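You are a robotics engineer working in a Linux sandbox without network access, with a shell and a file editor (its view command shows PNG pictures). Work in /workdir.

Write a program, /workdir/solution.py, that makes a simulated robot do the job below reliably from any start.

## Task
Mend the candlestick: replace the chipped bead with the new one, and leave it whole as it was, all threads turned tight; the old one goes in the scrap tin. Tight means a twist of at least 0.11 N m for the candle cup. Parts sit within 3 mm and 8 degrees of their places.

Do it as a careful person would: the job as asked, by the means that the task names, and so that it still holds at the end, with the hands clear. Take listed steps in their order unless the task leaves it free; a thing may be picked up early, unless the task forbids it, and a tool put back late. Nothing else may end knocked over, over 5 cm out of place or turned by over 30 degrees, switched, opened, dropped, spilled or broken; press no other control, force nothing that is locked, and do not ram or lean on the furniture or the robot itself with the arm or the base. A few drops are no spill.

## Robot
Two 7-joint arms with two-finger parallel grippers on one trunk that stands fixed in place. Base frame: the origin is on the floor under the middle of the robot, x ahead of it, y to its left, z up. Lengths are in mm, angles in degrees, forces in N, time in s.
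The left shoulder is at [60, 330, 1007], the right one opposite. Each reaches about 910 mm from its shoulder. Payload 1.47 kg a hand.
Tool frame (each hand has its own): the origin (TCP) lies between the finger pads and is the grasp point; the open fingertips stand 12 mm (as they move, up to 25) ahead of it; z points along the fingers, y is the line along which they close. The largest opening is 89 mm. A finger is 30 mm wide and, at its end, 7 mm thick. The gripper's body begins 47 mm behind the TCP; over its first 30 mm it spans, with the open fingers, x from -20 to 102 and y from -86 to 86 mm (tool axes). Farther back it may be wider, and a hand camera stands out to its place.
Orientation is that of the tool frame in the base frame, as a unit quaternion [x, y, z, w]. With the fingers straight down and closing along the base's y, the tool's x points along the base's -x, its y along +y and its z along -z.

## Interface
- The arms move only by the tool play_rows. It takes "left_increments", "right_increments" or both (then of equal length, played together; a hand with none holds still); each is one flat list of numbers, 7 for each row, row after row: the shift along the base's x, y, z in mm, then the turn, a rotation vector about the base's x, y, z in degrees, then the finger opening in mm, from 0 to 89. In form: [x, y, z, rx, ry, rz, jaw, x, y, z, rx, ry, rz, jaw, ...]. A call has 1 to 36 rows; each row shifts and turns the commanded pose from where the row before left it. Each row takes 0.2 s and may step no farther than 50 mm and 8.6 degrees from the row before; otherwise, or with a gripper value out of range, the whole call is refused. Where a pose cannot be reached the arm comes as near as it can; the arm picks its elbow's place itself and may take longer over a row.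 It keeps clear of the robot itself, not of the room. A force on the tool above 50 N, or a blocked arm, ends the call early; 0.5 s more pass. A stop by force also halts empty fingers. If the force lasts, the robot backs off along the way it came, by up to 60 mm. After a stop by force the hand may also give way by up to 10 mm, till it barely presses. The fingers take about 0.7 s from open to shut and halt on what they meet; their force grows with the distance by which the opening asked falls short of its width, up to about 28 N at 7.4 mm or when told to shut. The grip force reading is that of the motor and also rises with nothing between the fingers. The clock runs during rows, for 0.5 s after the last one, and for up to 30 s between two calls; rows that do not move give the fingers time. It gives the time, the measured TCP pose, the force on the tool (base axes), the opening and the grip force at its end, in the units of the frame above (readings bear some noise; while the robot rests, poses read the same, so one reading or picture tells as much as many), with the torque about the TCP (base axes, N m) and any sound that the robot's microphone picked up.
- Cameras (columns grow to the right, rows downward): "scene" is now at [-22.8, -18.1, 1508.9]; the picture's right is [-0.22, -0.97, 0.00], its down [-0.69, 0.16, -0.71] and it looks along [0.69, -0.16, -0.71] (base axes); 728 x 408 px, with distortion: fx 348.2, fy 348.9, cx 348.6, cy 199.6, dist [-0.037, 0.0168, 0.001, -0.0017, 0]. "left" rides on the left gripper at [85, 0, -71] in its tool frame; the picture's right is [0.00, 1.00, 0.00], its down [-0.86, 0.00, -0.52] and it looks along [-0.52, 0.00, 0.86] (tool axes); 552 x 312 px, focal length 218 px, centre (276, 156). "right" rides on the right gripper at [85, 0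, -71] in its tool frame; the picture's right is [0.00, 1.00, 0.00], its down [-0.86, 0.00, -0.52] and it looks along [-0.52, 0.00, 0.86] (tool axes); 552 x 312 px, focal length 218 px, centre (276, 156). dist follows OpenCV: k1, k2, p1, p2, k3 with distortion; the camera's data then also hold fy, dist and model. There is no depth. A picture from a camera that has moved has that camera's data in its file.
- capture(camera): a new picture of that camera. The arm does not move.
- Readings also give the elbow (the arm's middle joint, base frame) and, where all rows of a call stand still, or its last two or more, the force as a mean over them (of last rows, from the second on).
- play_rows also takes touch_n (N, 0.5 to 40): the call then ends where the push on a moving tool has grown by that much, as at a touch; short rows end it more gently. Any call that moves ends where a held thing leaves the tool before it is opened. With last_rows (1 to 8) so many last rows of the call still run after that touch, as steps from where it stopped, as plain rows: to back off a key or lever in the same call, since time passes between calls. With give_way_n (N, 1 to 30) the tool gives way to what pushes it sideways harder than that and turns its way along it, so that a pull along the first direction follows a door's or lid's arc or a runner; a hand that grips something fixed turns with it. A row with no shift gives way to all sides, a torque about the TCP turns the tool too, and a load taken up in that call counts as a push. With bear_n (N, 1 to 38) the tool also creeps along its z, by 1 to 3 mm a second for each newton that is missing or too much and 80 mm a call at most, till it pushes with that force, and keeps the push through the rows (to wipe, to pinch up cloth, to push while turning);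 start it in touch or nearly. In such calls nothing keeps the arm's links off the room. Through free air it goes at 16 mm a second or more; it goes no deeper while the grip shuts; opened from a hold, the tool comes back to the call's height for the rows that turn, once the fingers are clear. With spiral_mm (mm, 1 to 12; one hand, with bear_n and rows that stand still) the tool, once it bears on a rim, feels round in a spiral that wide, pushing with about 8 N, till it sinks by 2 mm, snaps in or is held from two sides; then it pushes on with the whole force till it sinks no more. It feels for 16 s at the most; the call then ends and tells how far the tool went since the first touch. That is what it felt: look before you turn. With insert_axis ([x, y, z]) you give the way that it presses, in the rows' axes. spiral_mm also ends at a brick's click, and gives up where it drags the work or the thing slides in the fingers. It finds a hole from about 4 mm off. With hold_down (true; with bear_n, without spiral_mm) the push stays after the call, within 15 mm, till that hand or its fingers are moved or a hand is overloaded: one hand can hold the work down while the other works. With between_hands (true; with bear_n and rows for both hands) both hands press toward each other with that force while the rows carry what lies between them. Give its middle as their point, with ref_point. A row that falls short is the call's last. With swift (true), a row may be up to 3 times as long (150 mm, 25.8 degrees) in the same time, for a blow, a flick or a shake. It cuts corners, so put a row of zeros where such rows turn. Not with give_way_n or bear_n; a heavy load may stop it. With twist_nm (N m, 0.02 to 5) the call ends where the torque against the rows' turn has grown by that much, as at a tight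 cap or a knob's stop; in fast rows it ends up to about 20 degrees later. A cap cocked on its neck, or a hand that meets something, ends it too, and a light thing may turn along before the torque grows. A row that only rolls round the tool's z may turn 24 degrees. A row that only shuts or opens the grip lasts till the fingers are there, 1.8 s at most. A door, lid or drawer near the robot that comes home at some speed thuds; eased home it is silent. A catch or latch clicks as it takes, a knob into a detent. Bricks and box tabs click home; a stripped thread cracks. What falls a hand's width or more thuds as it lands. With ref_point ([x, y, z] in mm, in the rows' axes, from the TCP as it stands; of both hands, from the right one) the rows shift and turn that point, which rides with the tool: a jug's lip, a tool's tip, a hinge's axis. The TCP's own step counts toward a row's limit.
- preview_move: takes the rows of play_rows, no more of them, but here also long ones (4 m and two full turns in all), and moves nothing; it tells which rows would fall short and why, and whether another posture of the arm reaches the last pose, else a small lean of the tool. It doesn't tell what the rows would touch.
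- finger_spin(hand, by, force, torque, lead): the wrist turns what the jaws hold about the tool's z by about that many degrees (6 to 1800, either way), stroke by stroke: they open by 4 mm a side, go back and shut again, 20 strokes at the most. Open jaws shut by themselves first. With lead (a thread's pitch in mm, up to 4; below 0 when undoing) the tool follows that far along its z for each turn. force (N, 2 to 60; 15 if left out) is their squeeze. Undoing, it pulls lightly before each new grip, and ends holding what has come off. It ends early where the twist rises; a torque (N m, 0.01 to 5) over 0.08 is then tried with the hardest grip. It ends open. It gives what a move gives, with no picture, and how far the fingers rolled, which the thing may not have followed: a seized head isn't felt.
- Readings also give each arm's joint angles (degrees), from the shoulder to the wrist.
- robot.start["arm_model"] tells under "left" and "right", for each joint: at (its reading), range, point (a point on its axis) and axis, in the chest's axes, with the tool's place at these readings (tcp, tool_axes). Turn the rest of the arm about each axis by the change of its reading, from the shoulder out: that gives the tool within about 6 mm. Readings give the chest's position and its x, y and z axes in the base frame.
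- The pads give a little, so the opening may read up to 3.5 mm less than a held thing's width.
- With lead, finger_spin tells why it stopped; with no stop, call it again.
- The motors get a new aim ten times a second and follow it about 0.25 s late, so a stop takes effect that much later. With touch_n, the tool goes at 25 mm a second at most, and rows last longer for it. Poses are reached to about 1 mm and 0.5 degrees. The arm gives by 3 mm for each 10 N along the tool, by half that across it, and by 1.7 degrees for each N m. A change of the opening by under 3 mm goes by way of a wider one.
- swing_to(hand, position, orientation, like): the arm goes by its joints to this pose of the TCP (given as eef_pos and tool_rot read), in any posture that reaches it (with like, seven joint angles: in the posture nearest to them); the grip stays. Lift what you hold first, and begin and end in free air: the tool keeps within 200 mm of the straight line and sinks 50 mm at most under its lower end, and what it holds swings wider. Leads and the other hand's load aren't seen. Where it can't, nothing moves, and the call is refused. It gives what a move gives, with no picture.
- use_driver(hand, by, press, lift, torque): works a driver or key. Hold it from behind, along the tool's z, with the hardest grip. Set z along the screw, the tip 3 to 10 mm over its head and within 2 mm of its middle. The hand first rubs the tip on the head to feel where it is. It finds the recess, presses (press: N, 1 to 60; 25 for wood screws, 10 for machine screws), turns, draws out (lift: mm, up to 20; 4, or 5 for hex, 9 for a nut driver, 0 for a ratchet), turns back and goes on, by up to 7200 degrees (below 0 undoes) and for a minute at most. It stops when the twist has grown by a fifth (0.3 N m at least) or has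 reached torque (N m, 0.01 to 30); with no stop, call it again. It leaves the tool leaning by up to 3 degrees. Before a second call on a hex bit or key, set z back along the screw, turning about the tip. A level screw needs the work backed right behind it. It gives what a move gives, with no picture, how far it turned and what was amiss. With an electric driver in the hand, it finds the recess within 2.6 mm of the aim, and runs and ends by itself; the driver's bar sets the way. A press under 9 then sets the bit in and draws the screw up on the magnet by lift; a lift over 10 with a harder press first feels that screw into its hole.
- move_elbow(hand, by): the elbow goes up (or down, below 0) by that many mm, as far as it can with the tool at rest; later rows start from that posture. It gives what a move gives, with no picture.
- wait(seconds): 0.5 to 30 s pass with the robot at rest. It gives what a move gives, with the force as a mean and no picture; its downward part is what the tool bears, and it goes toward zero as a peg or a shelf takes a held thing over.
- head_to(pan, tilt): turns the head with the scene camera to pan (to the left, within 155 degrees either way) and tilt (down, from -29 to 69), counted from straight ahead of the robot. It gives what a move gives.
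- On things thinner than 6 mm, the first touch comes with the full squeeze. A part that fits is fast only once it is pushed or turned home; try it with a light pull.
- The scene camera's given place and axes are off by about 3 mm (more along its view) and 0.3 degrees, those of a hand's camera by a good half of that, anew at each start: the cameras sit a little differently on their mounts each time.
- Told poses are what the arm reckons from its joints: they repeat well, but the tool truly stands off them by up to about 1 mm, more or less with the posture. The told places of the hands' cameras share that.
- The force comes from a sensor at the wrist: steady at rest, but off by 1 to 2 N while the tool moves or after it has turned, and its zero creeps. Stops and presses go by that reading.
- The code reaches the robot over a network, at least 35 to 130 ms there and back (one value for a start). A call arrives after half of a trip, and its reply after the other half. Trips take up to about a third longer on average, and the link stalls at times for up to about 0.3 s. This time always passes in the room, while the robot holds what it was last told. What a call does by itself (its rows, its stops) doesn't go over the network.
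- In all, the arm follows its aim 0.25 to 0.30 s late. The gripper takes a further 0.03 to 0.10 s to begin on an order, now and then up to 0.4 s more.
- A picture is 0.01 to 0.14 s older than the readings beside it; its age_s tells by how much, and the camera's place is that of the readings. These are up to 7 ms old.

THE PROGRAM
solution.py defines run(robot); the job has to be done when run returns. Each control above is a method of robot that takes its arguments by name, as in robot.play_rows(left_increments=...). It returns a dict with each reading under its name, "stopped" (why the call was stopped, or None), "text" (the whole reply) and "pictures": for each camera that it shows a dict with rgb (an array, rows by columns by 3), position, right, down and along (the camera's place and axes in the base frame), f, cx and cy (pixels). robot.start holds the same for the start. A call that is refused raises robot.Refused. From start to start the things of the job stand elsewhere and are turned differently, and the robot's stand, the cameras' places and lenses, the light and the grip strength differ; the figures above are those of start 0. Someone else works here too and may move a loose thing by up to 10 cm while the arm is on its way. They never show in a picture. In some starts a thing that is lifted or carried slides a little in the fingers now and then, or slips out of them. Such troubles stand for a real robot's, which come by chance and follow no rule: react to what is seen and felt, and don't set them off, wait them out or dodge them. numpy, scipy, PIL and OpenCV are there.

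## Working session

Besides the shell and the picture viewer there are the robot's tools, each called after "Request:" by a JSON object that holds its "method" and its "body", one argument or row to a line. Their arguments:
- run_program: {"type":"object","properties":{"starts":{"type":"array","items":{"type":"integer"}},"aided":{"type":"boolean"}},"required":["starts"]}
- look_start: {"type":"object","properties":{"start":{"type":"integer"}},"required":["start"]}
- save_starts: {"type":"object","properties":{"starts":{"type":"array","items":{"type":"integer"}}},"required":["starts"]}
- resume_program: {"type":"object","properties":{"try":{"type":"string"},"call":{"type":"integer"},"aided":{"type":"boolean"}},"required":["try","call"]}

Start 0 reads:
time: 0.0
left_eef_pos: [372.2, 121.3, 1122.9]
left_tool_rot: [0.001, 1.0, 0.0, 0.001]
left_wrist_force: [0.0, 0.0, 0.0]
left_ft_torque: [0.0, 0.0, 0.0]
left_grip_width: 88.7
left_grasp_force: 0.1
left_joint angles: [49.8, -19.5, -12.6, 110.3, -4.3, 88.7, -142.1]
left_elbow: [37.0, 374.8, 1300.1]
right_eef_pos: [345.7, -184.4, 1139.4]
right_tool_rot: [0.001, 1.0, 0.002, 0.0]
right_wrist_force: [0.0, 0.0, 0.0]
right_ft_torque: [0.0, 0.0, 0.0]
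right_grip_width: 88.7
right_grasp_force: 0.2
right_joint angles: [67.4, -33.5, -26.5, 114.7, -14.2, 95.5, -136.6]
right_elbow: [35.3, -452.0, 1277.0]
chest position: [-0.1, -0.1, 1006.9]
chest axes: [[1.0, -0.0002, 0.0], [0.0002, 1.0, 0.0], [0.0, 0.0, 1.0]]
head pan, tilt: [-12.9, 45.1]
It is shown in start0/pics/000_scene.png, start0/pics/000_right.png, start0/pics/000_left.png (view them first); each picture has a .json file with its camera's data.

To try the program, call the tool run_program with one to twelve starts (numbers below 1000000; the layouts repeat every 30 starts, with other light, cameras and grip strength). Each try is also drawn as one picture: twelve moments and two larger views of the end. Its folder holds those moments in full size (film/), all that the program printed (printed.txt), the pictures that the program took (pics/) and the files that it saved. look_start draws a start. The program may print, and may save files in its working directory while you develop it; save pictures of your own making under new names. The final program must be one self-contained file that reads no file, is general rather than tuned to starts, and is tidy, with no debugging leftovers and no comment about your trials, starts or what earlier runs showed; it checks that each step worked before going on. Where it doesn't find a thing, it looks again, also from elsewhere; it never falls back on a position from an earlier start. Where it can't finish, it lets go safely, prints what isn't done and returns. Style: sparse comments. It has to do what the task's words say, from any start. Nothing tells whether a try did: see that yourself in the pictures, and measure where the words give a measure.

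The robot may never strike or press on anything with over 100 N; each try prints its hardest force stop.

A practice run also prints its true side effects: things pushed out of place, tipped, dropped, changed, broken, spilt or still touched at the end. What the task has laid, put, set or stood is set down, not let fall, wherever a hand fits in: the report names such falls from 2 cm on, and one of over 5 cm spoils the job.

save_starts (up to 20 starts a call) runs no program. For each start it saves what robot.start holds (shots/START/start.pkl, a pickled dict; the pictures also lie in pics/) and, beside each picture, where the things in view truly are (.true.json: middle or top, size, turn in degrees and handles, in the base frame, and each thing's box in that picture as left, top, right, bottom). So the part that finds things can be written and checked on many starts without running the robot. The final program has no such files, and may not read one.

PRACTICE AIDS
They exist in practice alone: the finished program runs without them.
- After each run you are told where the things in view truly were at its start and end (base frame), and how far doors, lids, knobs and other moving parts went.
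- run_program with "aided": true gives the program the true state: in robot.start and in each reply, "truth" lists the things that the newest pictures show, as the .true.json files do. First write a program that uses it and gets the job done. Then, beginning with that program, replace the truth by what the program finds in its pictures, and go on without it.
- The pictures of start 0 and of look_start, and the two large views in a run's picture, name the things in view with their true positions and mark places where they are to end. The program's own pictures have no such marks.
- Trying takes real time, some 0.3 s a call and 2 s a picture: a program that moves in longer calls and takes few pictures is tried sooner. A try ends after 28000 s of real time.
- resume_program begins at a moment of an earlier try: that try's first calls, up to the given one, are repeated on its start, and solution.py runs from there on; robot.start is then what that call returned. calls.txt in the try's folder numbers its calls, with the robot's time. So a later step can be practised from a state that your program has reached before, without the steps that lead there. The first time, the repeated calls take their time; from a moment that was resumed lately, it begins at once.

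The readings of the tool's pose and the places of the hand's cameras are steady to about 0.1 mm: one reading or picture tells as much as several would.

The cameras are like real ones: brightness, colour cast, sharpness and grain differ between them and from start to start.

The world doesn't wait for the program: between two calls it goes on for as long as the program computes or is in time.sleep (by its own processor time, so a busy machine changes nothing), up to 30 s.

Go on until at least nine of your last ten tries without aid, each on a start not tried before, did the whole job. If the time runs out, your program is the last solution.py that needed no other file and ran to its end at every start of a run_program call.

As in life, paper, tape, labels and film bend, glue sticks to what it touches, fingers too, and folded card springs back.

```bash
cd /workdir; ls -laR . | head -50; cat start0/pics/*.json; nproc; free -g
```

```text
.:
total 16
drwxr-xr-x  4 agent agent 4096 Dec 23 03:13 .
drwxr-xr-x 22 root  root  4096 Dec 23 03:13 ..
drwxr-xr-x  2 agent agent 4096 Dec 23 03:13 pics
drwxr-xr-x  3 agent agent 4096 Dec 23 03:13 start0

./pics:
total 8
drwxr-xr-x 2 agent agent 4096 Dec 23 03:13 .
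drwxr-xr-x 4 agent agent 4096 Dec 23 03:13 ..

./start0:
total 12
drwxr-xr-x 3 agent agent 4096 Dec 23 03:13 .
drwxr-xr-x 4 agent agent 4096 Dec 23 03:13 ..
drwxr-xr-x 2 agent agent 4096 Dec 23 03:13 pics

./start0/pics:
total 972
drwxr-xr-x 2 agent agent   4096 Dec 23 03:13 .
drwxr-xr-x 3 agent agent   4096 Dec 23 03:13 ..
-rw-r--r-- 1 agent agent    191 Jan  1  1970 000_left.json
-rw-r--r-- 1 agent agent 267258 Jan  1  1970 000_left.png
-rw-r--r-- 1 agent agent    194 Jan  1  1970 000_right.json
-rw-r--r-- 1 agent agent 274839 Jan  1  1970 000_right.png
-rw-r--r-- 1 agent agent    274 Jan  1  1970 000_scene.json
-rw-r--r-- 1 agent agent 422005 Jan  1  1970 000_scene.png
{"position": [286.9, 122.3, 1192.5], "right": [-0.0007, 1.0, 0.0009], "down": [0.854, 0.0001, 0.5203], "along": [0.5203, 0.0012, -0.854], "f": 218.4, "cx": 276.0, "cy": 156.0, "age_s": 0.027}{"position": [260.5, -184.8, 1210.6], "right": [0.0007, 1.0, 0.0033], "down": [0.8547, -0.0023, 0.5192], "along": [0.5192, 0.0025, -0.8547], "f": 218.4, "cx": 276.0, "cy": 156.0, "age_s": 0.021}{"position": [-22.8, -18.1, 1508.9], "right": [-0.2235, -0.9747, 0.0], "down": [-0.6906, 0.1584, -0.7057], "along": [0.6878, -0.1577, -0.7086], "f": 348.2, "cx": 348.6, "cy": 199.6, "fy": 348.9, "dist": [-0.037, 0.0168, 0.001, -0.0017, 0], "model": "radial", "age_s": 0.021}2
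               total        used        free      shared  buff/cache   available
Mem:               3           0           3           0           0           3
Swap:              0           0           0
```

View /workdir/start0/pics/000_scene.png

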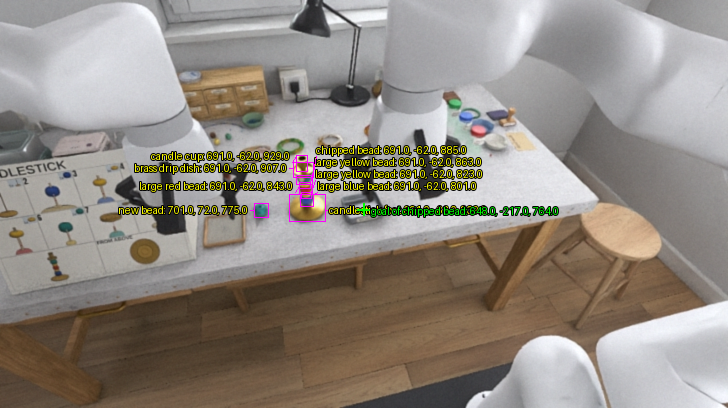

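View /workdir/start0/pics/000_right.png

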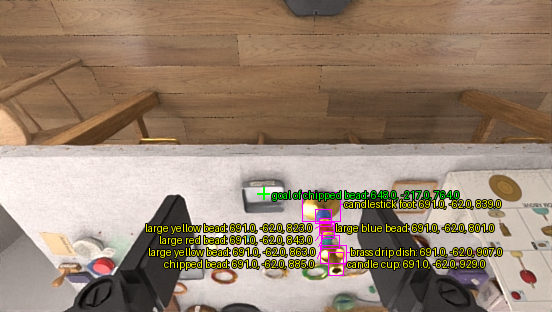

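View /workdir/start0/pics/000_left.png

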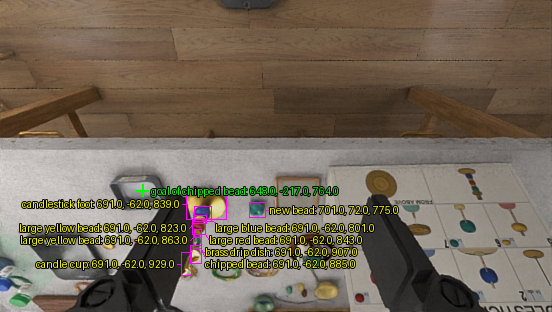

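Request:
{"method": "save_starts", "body": {
  "starts": [0,1,2,3,4,5,6,7,8,9,10,11,12,13,14,15,16,17,18,19]
}}

```text
shots/0: start.pkl, pics/000_scene.true.json, pics/000_right.true.json, pics/000_left.true.json
shots/1: start.pkl, pics/000_scene.true.json, pics/000_right.true.json, pics/000_left.true.json
shots/2: start.pkl, pics/000_scene.true.json, pics/000_right.true.json, pics/000_left.true.json
shots/3: start.pkl, pics/000_scene.true.json, pics/000_right.true.json, pics/000_left.true.json
shots/4: start.pkl, pics/000_scene.true.json, pics/000_right.true.json, pics/000_left.true.json
shots/5: start.pkl, pics/000_scene.true.json, pics/000_right.true.json, pics/000_left.true.json
shots/6: start.pkl, pics/000_scene.true.json, pics/000_right.true.json, pics/000_left.true.json
shots/7: start.pkl, pics/000_scene.true.json, pics/000_right.true.json, pics/000_left.true.json
shots/8: start.pkl, pics/000_scene.true.json, pics/000_right.true.json, pics/000_left.true.json
shots/9: start.pkl, pics/000_scene.true.json, pics/000_right.true.json, pics/000_left.true.json
shots/10: start.pkl, pics/000_scene.true.json, pics/000_right.true.json, pics/000_left.true.json
shots/11: start.pkl, pics/000_scene.true.json, pics/000_right.true.json, pics/000_left.true.json
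shots/12: start.pkl, pics/000_scene.true.json, pics/000_right.true.json, pics/000_left.true.json
shots/13: start.pkl, pics/000_scene.true.json, pics/000_right.true.json, pics/000_left.true.json
shots/14: start.pkl, pics/000_scene.true.json, pics/000_right.true.json, pics/000_left.true.json
shots/15: start.pkl, pics/000_scene.true.json, pics/000_right.true.json, pics/000_left.true.json
shots/16: start.pkl, pics/000_scene.true.json, pics/000_right.true.json, pics/000_left.true.json
shots/17: start.pkl, pics/000_scene.true.json, pics/000_right.true.json, pics/000_left.true.json
shots/18: start.pkl, pics/000_scene.true.json, pics/000_right.true.json, pics/000_left.true.json
shots/19: start.pkl, pics/000_scene.true.json, pics/000_right.true.json, pics/000_left.true.json
```

Request:
{"method": "look_start", "body": {
  "start": 1
}}

```text
time: 0.0
left_eef_pos: [417.5, 392.7, 1152.6]
left_tool_rot: [0.0, 1.0, 0.0, 0.0]
left_wrist_force: [0.0, 0.0, 0.0]
left_ft_torque: [0.0, 0.0, 0.0]
left_grip_width: 88.8
left_grasp_force: 0.2
left_joint angles: [-58.6, -26.2, 34.8, 105.8, 14.6, 95.9, 154.9]
left_elbow: [38.9, 237.0, 1289.0]
right_eef_pos: [461.8, -24.2, 1087.0]
right_tool_rot: [0.0, 1.0, 0.0, 0.0]
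right_wrist_force: [0.0, 0.0, 0.0]
right_ft_torque: [0.0, 0.0, 0.0]
right_grip_width: 88.8
right_grasp_force: 0.1
right_joint angles: [25.0, 5.6, 13.1, 90.7, -1.3, 83.8, -141.8]
right_elbow: [126.9, -285.9, 1293.9]
chest position: [0.0, 0.2, 1007.0]
chest axes: [[1.0, -0.0002, 0.0], [0.0002, 1.0, 0.0], [0.0, 0.0, 1.0]]
head pan, tilt: [5.1, 50.7]
pictures: runs/002_start1/pics/000_scene.png, runs/002_start1/pics/000_right.png, runs/002_start1/pics/000_left.png
```

Request:
{"method": "save_starts", "body": {
  "starts": [20,21,22,23,24,25,26,27,28,29]
}}

```text
shots/20: start.pkl, pics/000_scene.true.json, pics/000_right.true.json, pics/000_left.true.json
shots/21: start.pkl, pics/000_scene.true.json, pics/000_right.true.json, pics/000_left.true.json
shots/22: start.pkl, pics/000_scene.true.json, pics/000_right.true.json, pics/000_left.true.json
shots/23: start.pkl, pics/000_scene.true.json, pics/000_right.true.json, pics/000_left.true.json
shots/24: start.pkl, pics/000_scene.true.json, pics/000_right.true.json, pics/000_left.true.json
shots/25: start.pkl, pics/000_scene.true.json, pics/000_right.true.json, pics/000_left.true.json
shots/26: start.pkl, pics/000_scene.true.json, pics/000_right.true.json, pics/000_left.true.json
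shots/27: start.pkl, pics/000_scene.true.json, pics/000_right.true.json, pics/000_left.true.json
shots/28: start.pkl, pics/000_scene.true.json, pics/000_right.true.json, pics/000_left.true.json
shots/29: start.pkl, pics/000_scene.true.json, pics/000_right.true.json, pics/000_left.true.json
```

```bash
cd /workdir; ls shots/0 shots/0/pics; cat shots/0/pics/000_scene.true.json; echo; cat shots/1/pics/000_scene.true.json; python3 -c "
import pickle
d=pickle.load(open('shots/0/start.pkl','rb'))
for k,v in d.items():
    if k!='pictures': print(k,v)
    else:
        for c,p in v.items(): print(c,{a:(b if a!='rgb' else b.shape) for a,b in p.items()})
"; python3 -V; pip list 2>/dev/null
```

```text
shots/0:
pics
start.pkl

shots/0/pics:
000_left.json
000_left.png
000_left.true.json
000_right.json
000_right.png
000_right.true.json
000_scene.json
000_scene.png
000_scene.true.json
{"time_s": 0.0, "things": [{"name": "candlestick foot", "centre": [691.0, -62.0, 839.0], "size": [104.0, 104.0, 159.0], "yaw": -129.0, "tilt": 0, "foot_top_z": [760.0, 919.0], "box": [289, 194, 325, 221]}, {"name": "large blue bead", "centre": [691.0, -62.0, 801.0], "size": [40.0, 38.0, 30.0], "yaw": -129.0, "tilt": 0, "foot_top_z": [786.0, 816.0], "box": [300, 194, 313, 206]}, {"name": "large yellow bead", "centre": [691.0, -62.0, 823.0], "size": [30.0, 29.0, 14.0], "yaw": -129.0, "tilt": 0, "foot_top_z": [816.0, 830.0], "box": [301, 192, 311, 198]}, {"name": "large red bead", "centre": [691.0, -62.0, 843.0], "size": [36.0, 34.0, 26.0], "yaw": -129.0, "tilt": 0, "foot_top_z": [830.0, 856.0], "box": [299, 184, 312, 194]}, {"name": "large yellow bead", "centre": [691.0, -62.0, 863.0], "size": [30.0, 29.0, 14.0], "yaw": -129.0, "tilt": 0, "foot_top_z": [856.0, 870.0], "box": [299, 182, 310, 188]}, {"name":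 "new bead", "centre": [701.0, 72.0, 775.0], "size": [40.0, 38.0, 30.0], "yaw": 107.0, "tilt": 0, "foot_top_z": [760.0, 790.0], "box": [254, 203, 268, 217]}, {"name": "brass drip dish", "centre": [691.0, -62.0, 907.0], "size": [56.0, 56.0, 15.0], "yaw": -129.0, "tilt": 0, "foot_top_z": [900.0, 915.0], "box": [293, 162, 313, 177]}, {"name": "candle cup", "centre": [691.0, -62.0, 929.0], "size": [27.0, 27.0, 38.0], "yaw": -129.0, "tilt": 0, "foot_top_z": [910.0, 948.0], "box": [296, 155, 307, 171]}, {"name": "chipped bead", "centre": [691.0, -62.0, 885.0], "size": [40.0, 38.0, 30.0], "yaw": -129.0, "tilt": 0, "foot_top_z": [870.0, 900.0], "box": [296, 175, 312, 184]}, {"name": "stick scrap", "top": [648.0, -217.0, 764.0], "size": [104.0, 84.0], "yaw": -88.0}]}
{"time_s": 0.0, "things": [{"name": "candlestick foot", "centre": [531.0, 173.0, 839.0], "size": [104.0, 104.0, 159.0], "yaw": -134.0, "tilt": 0, "foot_top_z": [760.0, 919.0], "box": [288, 193, 325, 223]}, {"name": "large blue bead", "centre": [531.0, 173.0, 801.0], "size": [40.0, 38.0, 30.0], "yaw": -134.0, "tilt": 0, "foot_top_z": [786.0, 816.0], "box": [298, 194, 313, 207]}, {"name": "large yellow bead", "centre": [531.0, 173.0, 823.0], "size": [30.0, 29.0, 14.0], "yaw": -134.0, "tilt": 0, "foot_top_z": [816.0, 830.0], "box": [299, 194, 310, 200]}, {"name": "large red bead", "centre": [531.0, 173.0, 843.0], "size": [36.0, 34.0, 26.0], "yaw": -134.0, "tilt": 0, "foot_top_z": [830.0, 856.0], "box": [297, 186, 311, 196]}, {"name": "large yellow bead", "centre": [531.0, 173.0, 863.0], "size": [30.0, 29.0, 14.0], "yaw": -134.0, "tilt": 0, "foot_top_z": [856.0, 870.0], "box": [297, 184, 309, 189]}, {"name": "new bead", "centre": [658.0, 182.0, 775.0], "size": [40.0, 38.0, 30.0], "yaw": 34.0, "tilt": 0, "foot_top_z": [760.0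, 790.0], "box": [310, 166, 317, 179]}, {"name": "brass drip dish", "centre": [531.0, 173.0, 907.0], "size": [56.0, 56.0, 15.0], "yaw": -134.0, "tilt": 0, "foot_top_z": [900.0, 915.0], "box": [290, 164, 313, 181]}, {"name": "candle cup", "centre": [531.0, 173.0, 929.0], "size": [27.0, 27.0, 38.0], "yaw": -134.0, "tilt": 0, "foot_top_z": [910.0, 948.0], "box": [294, 157, 306, 175]}, {"name": "chipped bead", "centre": [531.0, 173.0, 885.0], "size": [40.0, 38.0, 30.0], "yaw": -134.0, "tilt": 0, "foot_top_z": [870.0, 900.0], "box": [295, 178, 310, 187]}, {"name": "stick scrap", "top": [604.0, 28.0, 764.0], "size": [104.0, 84.0], "yaw": -173.0}, {"name": "scrap tin", "centre": [604.0, 28.0, 774.0], "size": [110.0, 90.0, 28.0], "yaw": -173.0, "tilt": 0, "foot_top_z": [760.0, 788.0], "box": [344, 173, 377, 207]}, {"name": "spare bead tray", "centre": [512.0, 327.0, 766.0], "size": [110.0, 110.0, 13.0], "yaw": -96.0, "tilt": 0, "foot_top_z": [760.0, 773.0], "box": [226, 191, 276, 228]}, {"name": "candlestick leaflet", "centre": [567.0, 633.0, 893.0], "size": [420.0, 193.0, 265.0], "yaw": -93.0, "tilt": 0, "foot_top_z": [760.0, 1025.0], "box": [62, 96, 236, 221]}, {"name": "polished cabochon stone", "centre": [725.0, -120.0, 765.0], "size": [25.0, 24.0, 9.0], "yaw": -90.0, "tilt": 0, "foot_top_z": [760.0, 769.0], "box": [404, 164, 413, 170]}]}stopped None
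text time: 0.0
left_eef_pos: [372.2, 121.3, 1122.9]
left_tool_rot: [0.001, 1.0, 0.0, 0.001]
left_wrist_force: [0.0, 0.0, 0.0]
left_ft_torque: [0.0, 0.0, 0.0]
left_grip_width: 88.7
left_grasp_force: 0.1
left_joint angles: [49.8, -19.5, -12.6, 110.3, -4.3, 88.7, -142.1]
left_elbow: [37.0, 374.8, 1300.1]
right_eef_pos: [345.7, -184.4, 1139.4]
right_tool_rot: [0.001, 1.0, 0.002, 0.0]
right_wrist_force: [0.0, 0.0, 0.0]
right_ft_torque: [0.0, 0.0, 0.0]
right_grip_width: 88.7
right_grasp_force: 0.2
right_joint angles: [67.4, -33.5, -26.5, 114.7, -14.2, 95.5, -136.6]
right_elbow: [35.3, -452.0, 1277.0]
chest position: [-0.1, -0.1, 1006.9]
chest axes: [[1.0, -0.0002, 0.0], [0.0002, 1.0, 0.0], [0.0, 0.0, 1.0]]
head pan, tilt: [-12.9, 45.1]
time 0.0
left_eef_pos [372.2, 121.3, 1122.9]
left_tool_rot [0.001, 1.0, 0.0, 0.001]
left_wrist_force [0.0, 0.0, 0.0]
left_ft_torque [0.0, 0.0, 0.0]
left_grip_width 88.7
left_grasp_force 0.1
left_joint angles [49.8, -19.5, -12.6, 110.3, -4.3, 88.7, -142.1]
left_elbow [37.0, 374.8, 1300.1]
right_eef_pos [345.7, -184.4, 1139.4]
right_tool_rot [0.001, 1.0, 0.002, 0.0]
right_wrist_force [0.0, 0.0, 0.0]
right_ft_torque [0.0, 0.0, 0.0]
right_grip_width 88.7
right_grasp_force 0.2
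right_joint angles [67.4, -33.5, -26.5, 114.7, -14.2, 95.5, -136.6]
right_elbow [35.3, -452.0, 1277.0]
chest position [-0.1, -0.1, 1006.9]
chest axes [[1.0, -0.0002, 0.0], [0.0002, 1.0, 0.0], [0.0, 0.0, 1.0]]
head pan, tilt [-12.9, 45.1]
scene {'position': array([ -22.8,  -18.1, 1508.9]), 'right': array([-0.2235, -0.9747,  0.    ]), 'down': array([-0.6906,  0.1584, -0.7057]), 'along': array([ 0.6878, -0.1577, -0.7086]), 'f': 348.2, 'cx': 348.6, 'cy': 199.6, 'fy': 348.9, 'dist': array([-0.037 ,  0.0168,  0.001 , -0.0017,  0.    ]), 'model': 'radial', 'age_s': 0.021, 'rgb': (408, 728, 3)}
right {'position': array([ 260.5, -184.8, 1210.6]), 'right': array([7.0e-04, 1.0e+00, 3.3e-03]), 'down': array([ 0.8547, -0.0023,  0.5192]), 'along': array([ 0.5192,  0.0025, -0.8547]), 'f': 218.4, 'cx': 276.0, 'cy': 156.0, 'age_s': 0.021, 'rgb': (312, 552, 3)}
left {'position': array([ 286.9,  122.3, 1192.5]), 'right': array([-7.e-04,  1.e+00,  9.e-04]), 'down': array([8.540e-01, 1.000e-04, 5.203e-01]), 'along': array([ 0.5203,  0.0012, -0.854 ]), 'f': 218.4, 'cx': 276.0, 'cy': 156.0, 'age_s': 0.027, 'rgb': (312, 552, 3)}
arm_model {'left': {'at': [49.77, -19.45, -12.64, 110.33, -4.25, 88.66, -142.12], 'range': [[-175.0, 175.0], [-116.0, 118.0], [-175.0, 175.0], [-3.0, 181.0], [-175.0, 175.0], [-95.0, 178.0], [-175.0, 175.0]], 'point': [[60.0, 330.0, 0.0], [60.0, 330.0, 0.0], [-3.0, 404.5, 276.3], [36.9, 375.0, 293.3], [311.9, 167.9, 362.8], [311.9, 167.9, 362.8], [371.9, 121.3, 265.8]], 'axis': [[0.0, 0.0, -1.0], [0.7634, 0.6459, 0.0], [0.2151, -0.2543, -0.9429], [0.6117, 0.7877, -0.0729], [-0.7886, 0.6145, 0.0229], [0.6147, 0.7888, 0.0012], [-0.0011, -0.0007, 1.0]], 'slides': [False, False, False, False, False, False, False], 'tcp': [372.1, 121.4, 116.0], 'tool_axes': [[-1.0, 0.0009, -0.0011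], [0.0009, 1.0, 0.0007], [0.0011, 0.0007, -1.0]]}, 'right': {'at': [67.39, -33.47, -26.54, 114.74, -14.2, 95.55, -136.55], 'range': [[-175.0, 175.0], [-116.0, 118.0], [-175.0, 175.0], [-3.0, 181.0], [-175.0, 175.0], [-95.0, 178.0], [-175.0, 175.0]], 'point': [[60.0, -330.0, 0.0], [60.0, -330.0, 0.0], [-2.1, -479.2, 244.4], [34.6, -452.0, 270.3], [290.3, -237.2, 379.0], [290.3, -237.2, 379.0], [345.6, -184.8, 282.1]], 'axis': [[0.0, 0.0, 1.0], [-0.9232, 0.3844, 0.0], [-0.212, -0.5091, 0.8342], [-0.6826, 0.688, 0.2464], [0.7239, 0.6827, 0.0991], [-0.6863, 0.7273, 0.0024], [0.0001, 0.0034, -1.0]], 'slides': [False, False, False, False, False, False, False], 'tcp': [345.6, -184.3, 132.3], 'tool_axes': [[-1.0, 0.002, -0.0001], [0.002, 1.0, 0.0034], [0.0001, 0.0034, -1.0]]}}
Python 3.13.15
```

View /workdir/runs/002_start1/pics/000_scene.png

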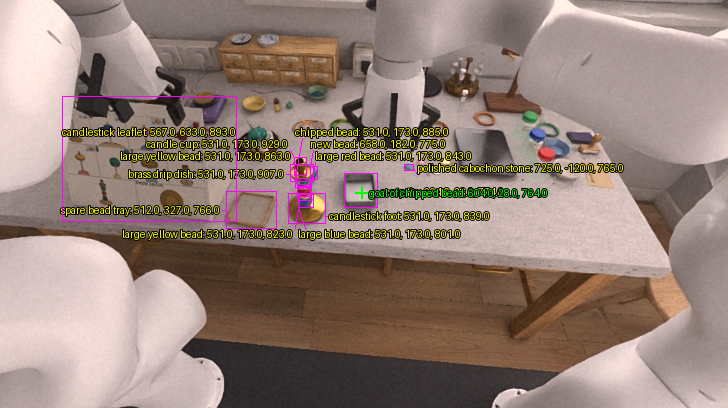

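```bash
cd /workdir; cat > survey.py <<'E'
import json,pickle,numpy as np
for s in range(30):
    T={}
    for c in ['scene','left','right']:
        for t in json.load(open(f'shots/{s}/pics/000_{c}.true.json'))['things']:
            T[(t['name'],tuple(t.get('centre',t.get('top'))))]=t
    d=pickle.load(open(f'shots/{s}/start.pkl','rb'))
    print('==',s,d['left_eef_pos'],d['right_eef_pos'],d['head pan, tilt'],d['chest position'])
    st=sorted(T.values(),key=lambda t:t.get('centre',t.get('top'))[2])
    print('   ','; '.join(f"{t['name']} {[int(x) for x in t.get('centre',t.get('top'))]} {[int(x) for x in t['size']]} y{t['yaw']:.0f}" for t in st))
E
python3 survey.py; python3 -c "import cv2,scipy,numpy;print(cv2.__version__,scipy.__version__,numpy.__version__)"; python3 -c "import torch"; python3 -c "import sklearn"; python3 -c "import matplotlib"; which gcc g++
```

```text
== 0 [372.2, 121.3, 1122.9] [345.7, -184.4, 1139.4] [-12.9, 45.1] [-0.1, -0.1, 1006.9]
    stick scrap [648, -217, 764] [104, 84] y-88; new bead [701, 72, 775] [40, 38, 30] y107; large blue bead [691, -62, 801] [40, 38, 30] y-129; large yellow bead [691, -62, 823] [30, 29, 14] y-129; candlestick foot [691, -62, 839] [104, 104, 159] y-129; large red bead [691, -62, 843] [36, 34, 26] y-129; large yellow bead [691, -62, 863] [30, 29, 14] y-129; chipped bead [691, -62, 885] [40, 38, 30] y-129; brass drip dish [691, -62, 907] [56, 56, 15] y-129; candle cup [691, -62, 929] [27, 27, 38] y-129
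== 1 [417.5, 392.7, 1152.6] [461.8, -24.2, 1087.0] [5.1, 50.7] [0.0, 0.2, 1007.0]
    stick scrap [604, 28, 764] [104, 84] y-173; polished cabochon stone [725, -120, 765] [25, 24, 9] y-90; spare bead tray [512, 327, 766] [110, 110, 13] y-96; scrap tin [604, 28, 774] [110, 90, 28] y-173; new bead [658, 182, 775] [40, 38, 30] y34; large blue bead [531, 173, 801] [40, 38, 30] y-134; large yellow bead [531, 173, 823] [30, 29, 14] y-134; candlestick foot [531, 173, 839] [104, 104, 159] y-134; large red bead [531, 173, 843] [36, 34, 26] y-134; large yellow bead [531, 173, 863] [30, 29, 14] y-134; chipped bead [531, 173, 885] [40, 38, 30] y-134; candlestick leaflet [567, 633, 893] [420, 193, 265] y-93; brass drip dish [531, 173, 907] [56, 56, 15] y-134; candle cup [531, 173, 929] [27, 27, 38] y-134
== 2 [329.5, 211.9, 1123.4] [386.2, -64.6, 1116.3] [11.4, 47.0] [0.0, -0.1, 1007.0]
    stick scrap [494, 197, 764] [104, 84] y84; spare bead tray [483, 391, 766] [110, 110, 13] y-113; scrap tin [494, 197, 774] [110, 90, 28] y84; new bead [656, 298, 775] [40, 38, 30] y-115; large blue bead [657, 154, 801] [40, 38, 30] y-44; large yellow bead [657, 154, 823] [30, 29, 14] y-44; candlestick foot [657, 154, 839] [104, 104, 159] y-44; large red bead [657, 154, 843] [36, 34, 26] y-44; large yellow bead [657, 154, 863] [30, 29, 14] y-44; chipped bead [657, 154, 885] [40, 38, 30] y-44; brass drip dish [657, 154, 907] [56, 56, 15] y-44; candle cup [657, 154, 929] [27, 27, 38] y-44
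== 3 [352.8, 170.8, 1168.0] [374.0, -116.4, 1079.1] [1.1, 47.3] [0.0, -0.2, 1007.1]
    stick scrap [552, -68, 764] [104, 84] y-96; scrap tin [552, -68, 774] [110, 90, 28] y-96; new bead [632, 205, 775] [40, 38, 30] y72; large blue bead [638, 80, 801] [40, 38, 30] y-83; large yellow bead [638, 80, 823] [30, 29, 14] y-83; candlestick foot [638, 80, 839] [104, 104, 159] y-83; large red bead [638, 80, 843] [36, 34, 26] y-83; large yellow bead [638, 80, 863] [30, 29, 14] y-83; chipped bead [638, 80, 885] [40, 38, 30] y-83; brass drip dish [638, 80, 907] [56, 56, 15] y-83; candle cup [638, 80, 929] [27, 27, 38] y-83
== 4 [383.1, 81.7, 1110.2] [409.6, -215.6, 1085.5] [10.2, 54.5] [0.1, 0.0, 1007.1]
    round medallion blank [670, -305, 762] [34, 34, 4] y-90; stick scrap [468, -146, 764] [104, 84] y-111; polished cabochon stone [675, -220, 765] [25, 24, 9] y-90; polished cabochon stone [700, -260, 765] [25, 24, 9] y-90; spare bead tray [476, 209, 766] [110, 110, 13] y-84; scrap tin [468, -146, 774] [110, 90, 28] y-111; new bead [579, 215, 775] [40, 38, 30] y176; large blue bead [627, -51, 801] [40, 38, 30] y-142; large yellow bead [627, -51, 823] [30, 29, 14] y-142; candlestick foot [627, -51, 839] [104, 104, 159] y-142; large red bead [627, -51, 843] [36, 34, 26] y-142; large yellow bead [627, -51, 863] [30, 29, 14] y-142; chipped bead [627, -51, 885] [40, 38, 30] y-142; brass drip dish [627, -51, 907] [56, 56, 15] y-142; candle cup [627, -51, 929] [27, 27, 38] y-142
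== 5 [412.4, 210.7, 1074.7] [377.0, -107.7, 1098.9] [-5.2, 46.3] [-0.0, -0.0, 1006.9]
    stick scrap [619, -123, 764] [104, 84] y-69; spare bead tray [614, 271, 766] [110, 110, 13] y-90; scrap tin [619, -123, 774] [110, 90, 28] y-69; new bead [764, 106, 775] [40, 38, 30] y-149; large blue bead [626, 48, 801] [40, 38, 30] y-106; large yellow bead [626, 48, 823] [30, 29, 14] y-106; candlestick foot [626, 48, 839] [104, 104, 159] y-106; large red bead [626, 48, 843] [36, 34, 26] y-106; large yellow bead [626, 48, 863] [30, 29, 14] y-106; chipped bead [626, 48, 885] [40, 38, 30] y-106; brass drip dish [626, 48, 907] [56, 56, 15] y-106; candle cup [626, 48, 929] [27, 27, 38] y-106
== 6 [403.7, 226.2, 1094.4] [385.9, -65.5, 1089.7] [3.5, 43.7] [0.0, -0.1, 1007.0]
    stick scrap [681, -75, 764] [104, 84] y-122; spare bead tray [684, 313, 766] [110, 110, 13] y-84; scrap tin [681, -75, 774] [110, 90, 28] y-122; new bead [841, 67, 775] [40, 38, 30] y-120; large blue bead [672, 150, 801] [40, 38, 30] y-107; large yellow bead [672, 150, 823] [30, 29, 14] y-107; candlestick foot [672, 150, 839] [104, 104, 159] y-107; large red bead [672, 150, 843] [36, 34, 26] y-107; large yellow bead [672, 150, 863] [30, 29, 14] y-107; chipped bead [672, 150, 885] [40, 38, 30] y-107; brass drip dish [672, 150, 907] [56, 56, 15] y-107; candle cup [672, 150, 929] [27, 27, 38] y-107
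== 7 [361.8, 149.2, 1176.9] [369.2, -129.5, 1117.5] [0.1, 49.3] [0.0, 0.0, 1006.9]
    stick scrap [520, -124, 764] [104, 84] y-69; spare bead tray [473, 274, 766] [110, 110, 13] y-71; scrap tin [520, -124, 774] [110, 90, 28] y-69; new bead [536, 162, 775] [40, 38, 30] y-104; large blue bead [543, 32, 801] [40, 38, 30] y-70; large yellow bead [543, 32, 823] [30, 29, 14] y-70; candlestick foot [543, 32, 839] [104, 104, 159] y-70; large red bead [543, 32, 843] [36, 34, 26] y-70; large yellow bead [543, 32, 863] [30, 29, 14] y-70; chipped bead [543, 32, 885] [40, 38, 30] y-70; brass drip dish [543, 32, 907] [56, 56, 15] y-70; candle cup [543, 32, 929] [27, 27, 38] y-70
== 8 [394.9, 242.7, 1088.4] [358.9, -157.1, 1121.3] [-2.8, 48.8] [-0.1, -0.0, 1007.0]
    stick scrap [586, -160, 764] [104, 84] y-83; spare bead tray [590, 220, 766] [110, 110, 13] y-90; scrap tin [586, -160, 774] [110, 90, 28] y-83; new bead [686, 236, 775] [40, 38, 30] y33; large blue bead [589, 70, 801] [40, 38, 30] y-46; large yellow bead [589, 70, 823] [30, 29, 14] y-46; candlestick foot [589, 70, 839] [104, 104, 159] y-46; large red bead [589, 70, 843] [36, 34, 26] y-46; large yellow bead [589, 70, 863] [30, 29, 14] y-46; chipped bead [589, 70, 885] [40, 38, 30] y-46; brass drip dish [589, 70, 907] [56, 56, 15] y-46; candle cup [589, 70, 929] [27, 27, 38] y-46
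== 9 [305.2, 245.3, 1166.7] [459.7, -52.4, 1135.8] [4.9, 47.0] [-0.2, -0.0, 1006.8]
    stick scrap [576, -27, 764] [104, 84] y-96; scrap tin [576, -27, 774] [110, 90, 28] y-96; new bead [741, 151, 775] [40, 38, 30] y-48; large blue bead [586, 184, 801] [40, 38, 30] y-110; large yellow bead [586, 184, 823] [30, 29, 14] y-110; candlestick foot [586, 184, 839] [104, 104, 159] y-110; large red bead [586, 184, 843] [36, 34, 26] y-110; large yellow bead [586, 184, 863] [30, 29, 14] y-110; chipped bead [586, 184, 885] [40, 38, 30] y-110; brass drip dish [586, 184, 907] [56, 56, 15] y-110; candle cup [586, 184, 929] [27, 27, 38] y-110
== 10 [401.8, 229.9, 1098.0] [376.5, -106.9, 1078.2] [8.6, 46.4] [-0.1, -0.1, 1006.9]
    stick scrap [620, -89, 764] [104, 84] y-101; spare bead tray [648, 242, 766] [110, 110, 13] y-99; scrap tin [620, -89, 774] [110, 90, 28] y-101; new bead [633, 211, 781] [40, 38, 30] y62; large blue bead [634, 90, 801] [40, 38, 30] y-39; large yellow bead [634, 90, 823] [30, 29, 14] y-39; candlestick foot [634, 90, 839] [104, 104, 159] y-39; large red bead [634, 90, 843] [36, 34, 26] y-39; large yellow bead [634, 90, 863] [30, 29, 14] y-39; chipped bead [634, 90, 885] [40, 38, 30] y-39; brass drip dish [634, 90, 907] [56, 56, 15] y-39; candle cup [634, 90, 929] [27, 27, 38] y-39
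== 11 [416.1, 202.7, 1070.9] [382.9, -83.8, 1173.9] [7.2, 52.3] [0.1, -0.0, 1007.0]
    stick scrap [486, -122, 764] [104, 84] y-100; spare bead tray [471, 266, 766] [110, 110, 13] y-87; glue tube cap [678, 341, 770] [11, 11, 14] y-49; small glue tube [707, 366, 771] [19, 13, 83] y-49; scrap tin [486, -122, 774] [110, 90, 28] y-100; new bead [590, 241, 775] [40, 38, 30] y-108; small flowered vase [699, 303, 789] [36, 36, 52] y-150; large blue bead [504, 95, 801] [40, 38, 30] y-117; large yellow bead [504, 95, 823] [30, 29, 14] y-117; candlestick foot [504, 95, 839] [104, 104, 159] y-117; large red bead [504, 95, 843] [36, 34, 26] y-117; large yellow bead [504, 95, 863] [30, 29, 14] y-117; chipped bead [504, 95, 885] [40, 38, 30] y-117; brass drip dish [504, 95, 907] [56, 56, 15] y-117; candle cup [504, 95, 929] [27, 27, 38] y-117
== 12 [349.1, 177.8, 1162.5] [379.8, -91.9, 1075.7] [-1.2, 49.1] [0.1, 0.1, 1007.0]
    stick scrap [561, -95, 764] [104, 84] y-102; spare bead tray [515, 266, 766] [110, 110, 13] y-90; scrap tin [561, -95, 774] [110, 90, 28] y-102; new bead [743, 91, 775] [40, 38, 30] y-56; large blue bead [567, 104, 801] [40, 38, 30] y-86; large yellow bead [567, 104, 823] [30, 29, 14] y-86; candlestick foot [567, 104, 839] [104, 104, 159] y-86; large red bead [567, 104, 843] [36, 34, 26] y-86; large yellow bead [567, 104, 863] [30, 29, 14] y-86; chipped bead [567, 104, 885] [40, 38, 30] y-86; brass drip dish [567, 104, 907] [56, 56, 15] y-86; candle cup [567, 104, 929] [27, 27, 38] y-86
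== 13 [352.6, 170.5, 1155.1] [346.6, -181.5, 1150.8] [-5.2, 49.5] [-0.1, -0.1, 1007.1]
    stick scrap [559, -137, 764] [104, 84] y-89; spare bead tray [522, 277, 766] [110, 110, 13] y-71; scrap tin [559, -137, 774] [110, 90, 28] y-89; new bead [603, 108, 775] [40, 38, 30] y91; large blue bead [545, 16, 801] [40, 38, 30] y-92; large yellow bead [545, 16, 823] [30, 29, 14] y-92; candlestick foot [545, 16, 839] [104, 104, 159] y-92; large red bead [545, 16, 843] [36, 34, 26] y-92; large yellow bead [545, 16, 863] [30, 29, 14] y-92; chipped bead [545, 16, 885] [40, 38, 30] y-92; brass drip dish [545, 16, 907] [56, 56, 15] y-92; candle cup [545, 16, 929] [27, 27, 38] y-92
== 14 [388.3, 251.2, 1134.0] [378.6, -100.6, 1073.2] [5.2, 50.0] [-0.0, -0.1, 1007.0]
    stick scrap [541, -80, 764] [104, 84] y-84; spare bead tray [560, 331, 766] [110, 110, 13] y-103; scrap tin [541, -80, 774] [110, 90, 28] y-84; new bead [685, 87, 775] [40, 38, 30] y60; large blue bead [522, 86, 801] [40, 38, 30] y-57; large yellow bead [522, 86, 823] [30, 29, 14] y-57; candlestick foot [522, 86, 839] [104, 104, 159] y-57; large red bead [522, 86, 843] [36, 34, 26] y-57; large yellow bead [522, 86, 863] [30, 29, 14] y-57; chipped bead [522, 86, 885] [40, 38, 30] y-57; brass drip dish [522, 86, 907] [56, 56, 15] y-57; candle cup [522, 86, 929] [27, 27, 38] y-57
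== 15 [351.4, 172.4, 1111.9] [384.4, -76.3, 1168.3] [4.4, 47.7] [0.1, -0.1, 1007.2]
    stick scrap [804, 66, 764] [104, 84] y-85; spare bead tray [573, 298, 766] [110, 110, 13] y-81; new bead [680, 260, 775] [40, 38, 30] y-118; large blue bead [599, 88, 801] [40, 38, 30] y-90; large yellow bead [599, 88, 823] [30, 29, 14] y-90; candlestick foot [599, 88, 839] [104, 104, 159] y-90; large red bead [599, 88, 843] [36, 34, 26] y-90; large yellow bead [599, 88, 863] [30, 29, 14] y-90; chipped bead [599, 88, 885] [40, 38, 30] y-90; brass drip dish [599, 88, 907] [56, 56, 15] y-90; candle cup [599, 88, 929] [27, 27, 38] y-90
== 16 [317.2, 229.1, 1157.2] [381.4, -87.7, 1138.5] [9.1, 44.5] [-0.1, 0.1, 1007.1]
    stick scrap [667, -14, 764] [104, 84] y-103; new bead [635, 103, 775] [40, 38, 30] y173; large blue bead [672, 202, 801] [40, 38, 30] y-85; large yellow bead [672, 202, 823] [30, 29, 14] y-85; candlestick foot [672, 202, 839] [104, 104, 159] y-85; large red bead [672, 202, 843] [36, 34, 26] y-85; large yellow bead [672, 202, 863] [30, 29, 14] y-85; chipped bead [672, 202, 885] [40, 38, 30] y-85; brass drip dish [672, 202, 907] [56, 56, 15] y-85; candle cup [672, 202, 929] [27, 27, 38] y-85
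== 17 [351.6, 172.5, 1165.2] [385.6, -67.8, 1177.7] [5.8, 49.7] [0.1, -0.1, 1007.2]
    stick scrap [553, -98, 764] [104, 84] y-66; scrap tin [553, -98, 774] [110, 90, 28] y-66; new bead [552, 235, 781] [40, 38, 30] y-129; large blue bead [534, 101, 801] [40, 38, 30] y-153; large yellow bead [534, 101, 823] [30, 29, 14] y-153; candlestick foot [534, 101, 839] [104, 104, 159] y-153; large red bead [534, 101, 843] [36, 34, 26] y-153; large yellow bead [534, 101, 863] [30, 29, 14] y-153; chipped bead [534, 101, 885] [40, 38, 30] y-153; brass drip dish [534, 101, 907] [56, 56, 15] y-153; candle cup [534, 101, 929] [27, 27, 38] y-153
== 18 [376.4, 107.9, 1122.4] [408.3, -217.6, 1078.0] [-6.5, 47.0] [-0.1, -0.1, 1007.1]
    round medallion blank [720, -255, 762] [34, 34, 4] y-90; stick scrap [535, -140, 764] [104, 84] y-102; polished cabochon stone [725, -170, 765] [25, 24, 9] y-90; spare bead tray [528, 297, 766] [110, 110, 13] y-105; scrap tin [535, -140, 774] [110, 90, 28] y-102; new bead [629, 169, 775] [40, 38, 30] y-150; large blue bead [680, -60, 801] [40, 38, 30] y-97; large yellow bead [680, -60, 823] [30, 29, 14] y-97; candlestick foot [680, -60, 839] [104, 104, 159] y-97; large red bead [680, -60, 843] [36, 34, 26] y-97; large yellow bead [680, -60, 863] [30, 29, 14] y-97; chipped bead [680, -60, 885] [40, 38, 30] y-97; brass drip dish [680, -60, 907] [56, 56, 15] y-97; candle cup [680, -60, 929] [27, 27, 38] y-97
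== 19 [429.5, 172.1, 1070.7] [363.0, -148.0, 1172.0] [3.6, 48.6] [-0.1, -0.1, 1007.1]
    stick scrap [542, -130, 764] [104, 84] y-114; spare bead tray [532, 283, 766] [110, 110, 13] y-101; scrap tin [542, -130, 774] [110, 90, 28] y-114; new bead [609, 174, 775] [40, 38, 30] y60; small flowered vase [749, 303, 789] [36, 36, 52] y-150; large blue bead [627, 40, 801] [40, 38, 30] y-123; large yellow bead [627, 40, 823] [30, 29, 14] y-123; candlestick foot [627, 40, 839] [104, 104, 159] y-123; large red bead [627, 40, 843] [36, 34, 26] y-123; large yellow bead [627, 40, 863] [30, 29, 14] y-123; chipped bead [627, 40, 885] [40, 38, 30] y-123; brass drip dish [627, 40, 907] [56, 56, 15] y-123; candle cup [627, 40, 929] [27, 27, 38] y-123
== 20 [382.7, 84.8, 1072.3] [336.8, -199.2, 1173.3] [-14.0, 48.9] [-0.0, -0.0, 1007.1]
    stick scrap [588, -227, 764] [104, 84] y-77; spare bead tray [569, 175, 766] [110, 110, 13] y-82; new bead [705, 65, 775] [40, 38, 30] y135; large blue bead [590, -34, 801] [40, 38, 30] y-109; large yellow bead [590, -34, 823] [30, 29, 14] y-109; candlestick foot [590, -34, 839] [104, 104, 159] y-109; large red bead [590, -34, 843] [36, 34, 26] y-109; large yellow bead [590, -34, 863] [30, 29, 14] y-109; chipped bead [590, -34, 885] [40, 38, 30] y-109; brass drip dish [590, -34, 907] [56, 56, 15] y-109; candle cup [590, -34, 929] [27, 27, 38] y-109
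== 21 [411.4, 331.4, 1121.5] [391.7, -9.4, 1173.2] [11.9, 47.9] [-0.1, 0.3, 1007.0]
    stick scrap [519, -33, 764] [104, 84] y-102; spare bead tray [540, 370, 766] [110, 110, 13] y-90; scrap tin [519, -33, 774] [110, 90, 28] y-102; new bead [508, 341, 781] [40, 38, 30] y89; large blue bead [608, 234, 801] [40, 38, 30] y-97; large yellow bead [608, 234, 823] [30, 29, 14] y-97; candlestick foot [608, 234, 839] [104, 104, 159] y-97; large red bead [608, 234, 843] [36, 34, 26] y-97; large yellow bead [608, 234, 863] [30, 29, 14] y-97; chipped bead [608, 234, 885] [40, 38, 30] y-97; brass drip dish [608, 234, 907] [56, 56, 15] y-97; candle cup [608, 234, 929] [27, 27, 38] y-97
== 22 [378.3, 100.4, 1142.2] [407.4, -220.2, 1092.7] [-7.8, 49.4] [-0.2, 0.1, 1007.2]
    stick scrap [539, -230, 764] [104, 84] y-101; spare bead tray [529, 197, 766] [110, 110, 13] y-93; scrap tin [539, -230, 774] [110, 90, 28] y-101; new bead [641, 77, 775] [40, 38, 30] y157; large blue bead [544, -47, 801] [40, 38, 30] y-83; large yellow bead [544, -47, 823] [30, 29, 14] y-83; candlestick foot [544, -47, 839] [104, 104, 159] y-83; large red bead [544, -47, 843] [36, 34, 26] y-83; large yellow bead [544, -47, 863] [30, 29, 14] y-83; chipped bead [544, -47, 885] [40, 38, 30] y-83; brass drip dish [544, -47, 907] [56, 56, 15] y-83; candle cup [544, -47, 929] [27, 27, 38] y-83
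== 23 [379.4, 96.5, 1104.0] [366.3, -137.2, 1085.3] [-8.2, 46.6] [0.2, -0.1, 1007.0]
    stick scrap [620, -164, 764] [104, 84] y-89; spare bead tray [650, 203, 766] [110, 110, 13] y-71; scrap tin [620, -164, 774] [110, 90, 28] y-89; new bead [798, 136, 775] [40, 38, 30] y134; large blue bead [657, -14, 801] [40, 38, 30] y-105; large yellow bead [657, -14, 823] [30, 29, 14] y-105; candlestick foot [657, -14, 839] [104, 104, 159] y-105; large red bead [657, -14, 843] [36, 34, 26] y-105; large yellow bead [657, -14, 863] [30, 29, 14] y-105; chipped bead [657, -14, 885] [40, 38, 30] y-105; brass drip dish [657, -14, 907] [56, 56, 15] y-105; candle cup [657, -14, 929] [27, 27, 38] y-105
== 24 [365.7, 138.8, 1082.8] [360.7, -152.5, 1171.2] [-28.3, 44.0] [0.1, -0.1, 1006.9]
    stick scrap [539, -209, 764] [104, 84] y-81; spare bead tray [538, 180, 766] [110, 110, 13] y-96; scrap tin [539, -209, 774] [110, 90, 28] y-81; new bead [580, -105, 775] [40, 38, 30] y75; large blue bead [586, 13, 801] [40, 38, 30] y-125; large yellow bead [586, 13, 823] [30, 29, 14] y-125; candlestick foot [586, 13, 839] [104, 104, 159] y-125; large red bead [586, 13, 843] [36, 34, 26] y-125; large yellow bead [586, 13, 863] [30, 29, 14] y-125; chipped bead [586, 13, 885] [40, 38, 30] y-125; brass drip dish [586, 13, 907] [56, 56, 15] y-125; candle cup [586, 13, 929] [27, 27, 38] y-125
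== 25 [343.7, 187.6, 1151.9] [369.3, -130.7, 1096.9] [2.4, 45.5] [0.0, -0.1, 1007.0]
    stick scrap [627, -127, 764] [104, 84] y-89; scrap tin [627, -127, 774] [110, 90, 28] y-89; new bead [778, 161, 775] [40, 38, 30] y-44; large blue bead [649, 54, 801] [40, 38, 30] y-63; large yellow bead [649, 54, 823] [30, 29, 14] y-63; candlestick foot [649, 54, 839] [104, 104, 159] y-63; large red bead [649, 54, 843] [36, 34, 26] y-63; large yellow bead [649, 54, 863] [30, 29, 14] y-63; chipped bead [649, 54, 885] [40, 38, 30] y-63; brass drip dish [649, 54, 907] [56, 56, 15] y-63; candle cup [649, 54, 929] [27, 27, 38] y-63
== 26 [417.8, 198.9, 1134.9] [363.8, -144.9, 1105.5] [-1.2, 46.4] [0.1, -0.1, 1007.0]
    stick scrap [785, -29, 764] [104, 84] y147; spare bead tray [639, 275, 766] [110, 110, 13] y-78; new bead [741, 95, 775] [40, 38, 30] y68; large blue bead [616, 44, 801] [40, 38, 30] y-100; large yellow bead [616, 44, 823] [30, 29, 14] y-100; candlestick foot [616, 44, 839] [104, 104, 159] y-100; large red bead [616, 44, 843] [36, 34, 26] y-100; large yellow bead [616, 44, 863] [30, 29, 14] y-100; chipped bead [616, 44, 885] [40, 38, 30] y-100; brass drip dish [616, 44, 907] [56, 56, 15] y-100; candle cup [616, 44, 929] [27, 27, 38] y-100
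== 27 [369.4, 129.6, 1071.1] [354.1, -167.3, 1173.3] [0.3, 49.2] [-0.0, -0.1, 1007.1]
    stick scrap [583, -211, 764] [104, 84] y-104; spare bead tray [574, 152, 766] [110, 110, 13] y-115; new bead [694, 88, 775] [40, 38, 30] y118; large blue bead [603, -30, 801] [40, 38, 30] y-87; large yellow bead [603, -30, 823] [30, 29, 14] y-87; candlestick foot [603, -30, 839] [104, 104, 159] y-87; large red bead [603, -30, 843] [36, 34, 26] y-87; large yellow bead [603, -30, 863] [30, 29, 14] y-87; chipped bead [603, -30, 885] [40, 38, 30] y-87; brass drip dish [603, -30, 907] [56, 56, 15] y-87; candle cup [603, -30, 929] [27, 27, 38] y-87
== 28 [353.7, 298.9, 1152.5] [384.7, -72.9, 1166.9] [4.4, 47.1] [0.2, -0.0, 1007.0]
    stick scrap [566, -33, 764] [104, 84] y-113; spare bead tray [565, 349, 766] [110, 110, 13] y-83; scrap tin [566, -33, 774] [110, 90, 28] y-113; new bead [807, 107, 775] [40, 38, 30] y-119; large blue bead [609, 197, 801] [40, 38, 30] y-122; large yellow bead [609, 197, 823] [30, 29, 14] y-122; candlestick foot [609, 197, 839] [104, 104, 159] y-122; large red bead [609, 197, 843] [36, 34, 26] y-122; large yellow bead [609, 197, 863] [30, 29, 14] y-122; chipped bead [609, 197, 885] [40, 38, 30] y-122; brass drip dish [609, 197, 907] [56, 56, 15] y-122; candle cup [609, 197, 929] [27, 27, 38] y-122
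== 29 [383.6, 77.7, 1105.3] [398.1, -237.2, 1110.0] [-7.5, 48.8] [0.1, 0.1, 1007.0]
    stick scrap [522, -230, 764] [104, 84] y-114; spare bead tray [546, 167, 766] [110, 110, 13] y-87; scrap tin [522, -230, 774] [110, 90, 28] y-114; new bead [452, 182, 775] [40, 38, 30] y30; large blue bead [673, -76, 801] [40, 38, 30] y-27; large yellow bead [673, -76, 823] [30, 29, 14] y-27; candlestick foot [673, -76, 839] [104, 104, 159] y-27; large red bead [673, -76, 843] [36, 34, 26] y-27; large yellow bead [673, -76, 863] [30, 29, 14] y-27; chipped bead [673, -76, 885] [40, 38, 30] y-27; brass drip dish [673, -76, 907] [56, 56, 15] y-27; candle cup [673, -76, 929] [27, 27, 38] y-27
4.12.0 1.16.1 2.3.5Traceback (most recent call last):
  File "<string>", line 1, in <module>
    import torch
ModuleNotFoundError: No module named 'torch'
Traceback (most recent call last):
  File "<string>", line 1, in <module>
    import sklearn
ModuleNotFoundError: No module named 'sklearn'
Traceback (most recent call last):
  File "<string>", line 1, in <module>
    import matplotlib
ModuleNotFoundError: No module named 'matplotlib'
which: no gcc in (/usr/local/sbin:/usr/local/bin:/usr/sbin:/usr/bin:/sbin:/bin)
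which: no g++ in (/usr/local/sbin:/usr/local/bin:/usr/sbin:/usr/bin:/sbin:/bin)
```

```bash
cd /workdir; mkdir -p v; cat > mont.py <<'E'
import pickle,numpy as np,cv2
ims=[]
for s in [0,2,4,10,15,24]:
    d=pickle.load(open(f'shots/{s}/start.pkl','rb'))
    ims.append(d['pictures']['scene']['rgb'][...,::-1])
M=np.vstack([np.hstack(ims[i:i+2]) for i in range(0,6,2)])
cv2.imwrite('v/m.png',M)
d=pickle.load(open(f'shots/0/start.pkl','rb'))
im=d['pictures']['scene']['rgb'][...,::-1]
cv2.imwrite('v/a.png',cv2.resize(im[110:310,0:400],None,fx=4,fy=4,interpolation=cv2.INTER_CUBIC))
E
python3 mont.py
```

```text
(no output)
```

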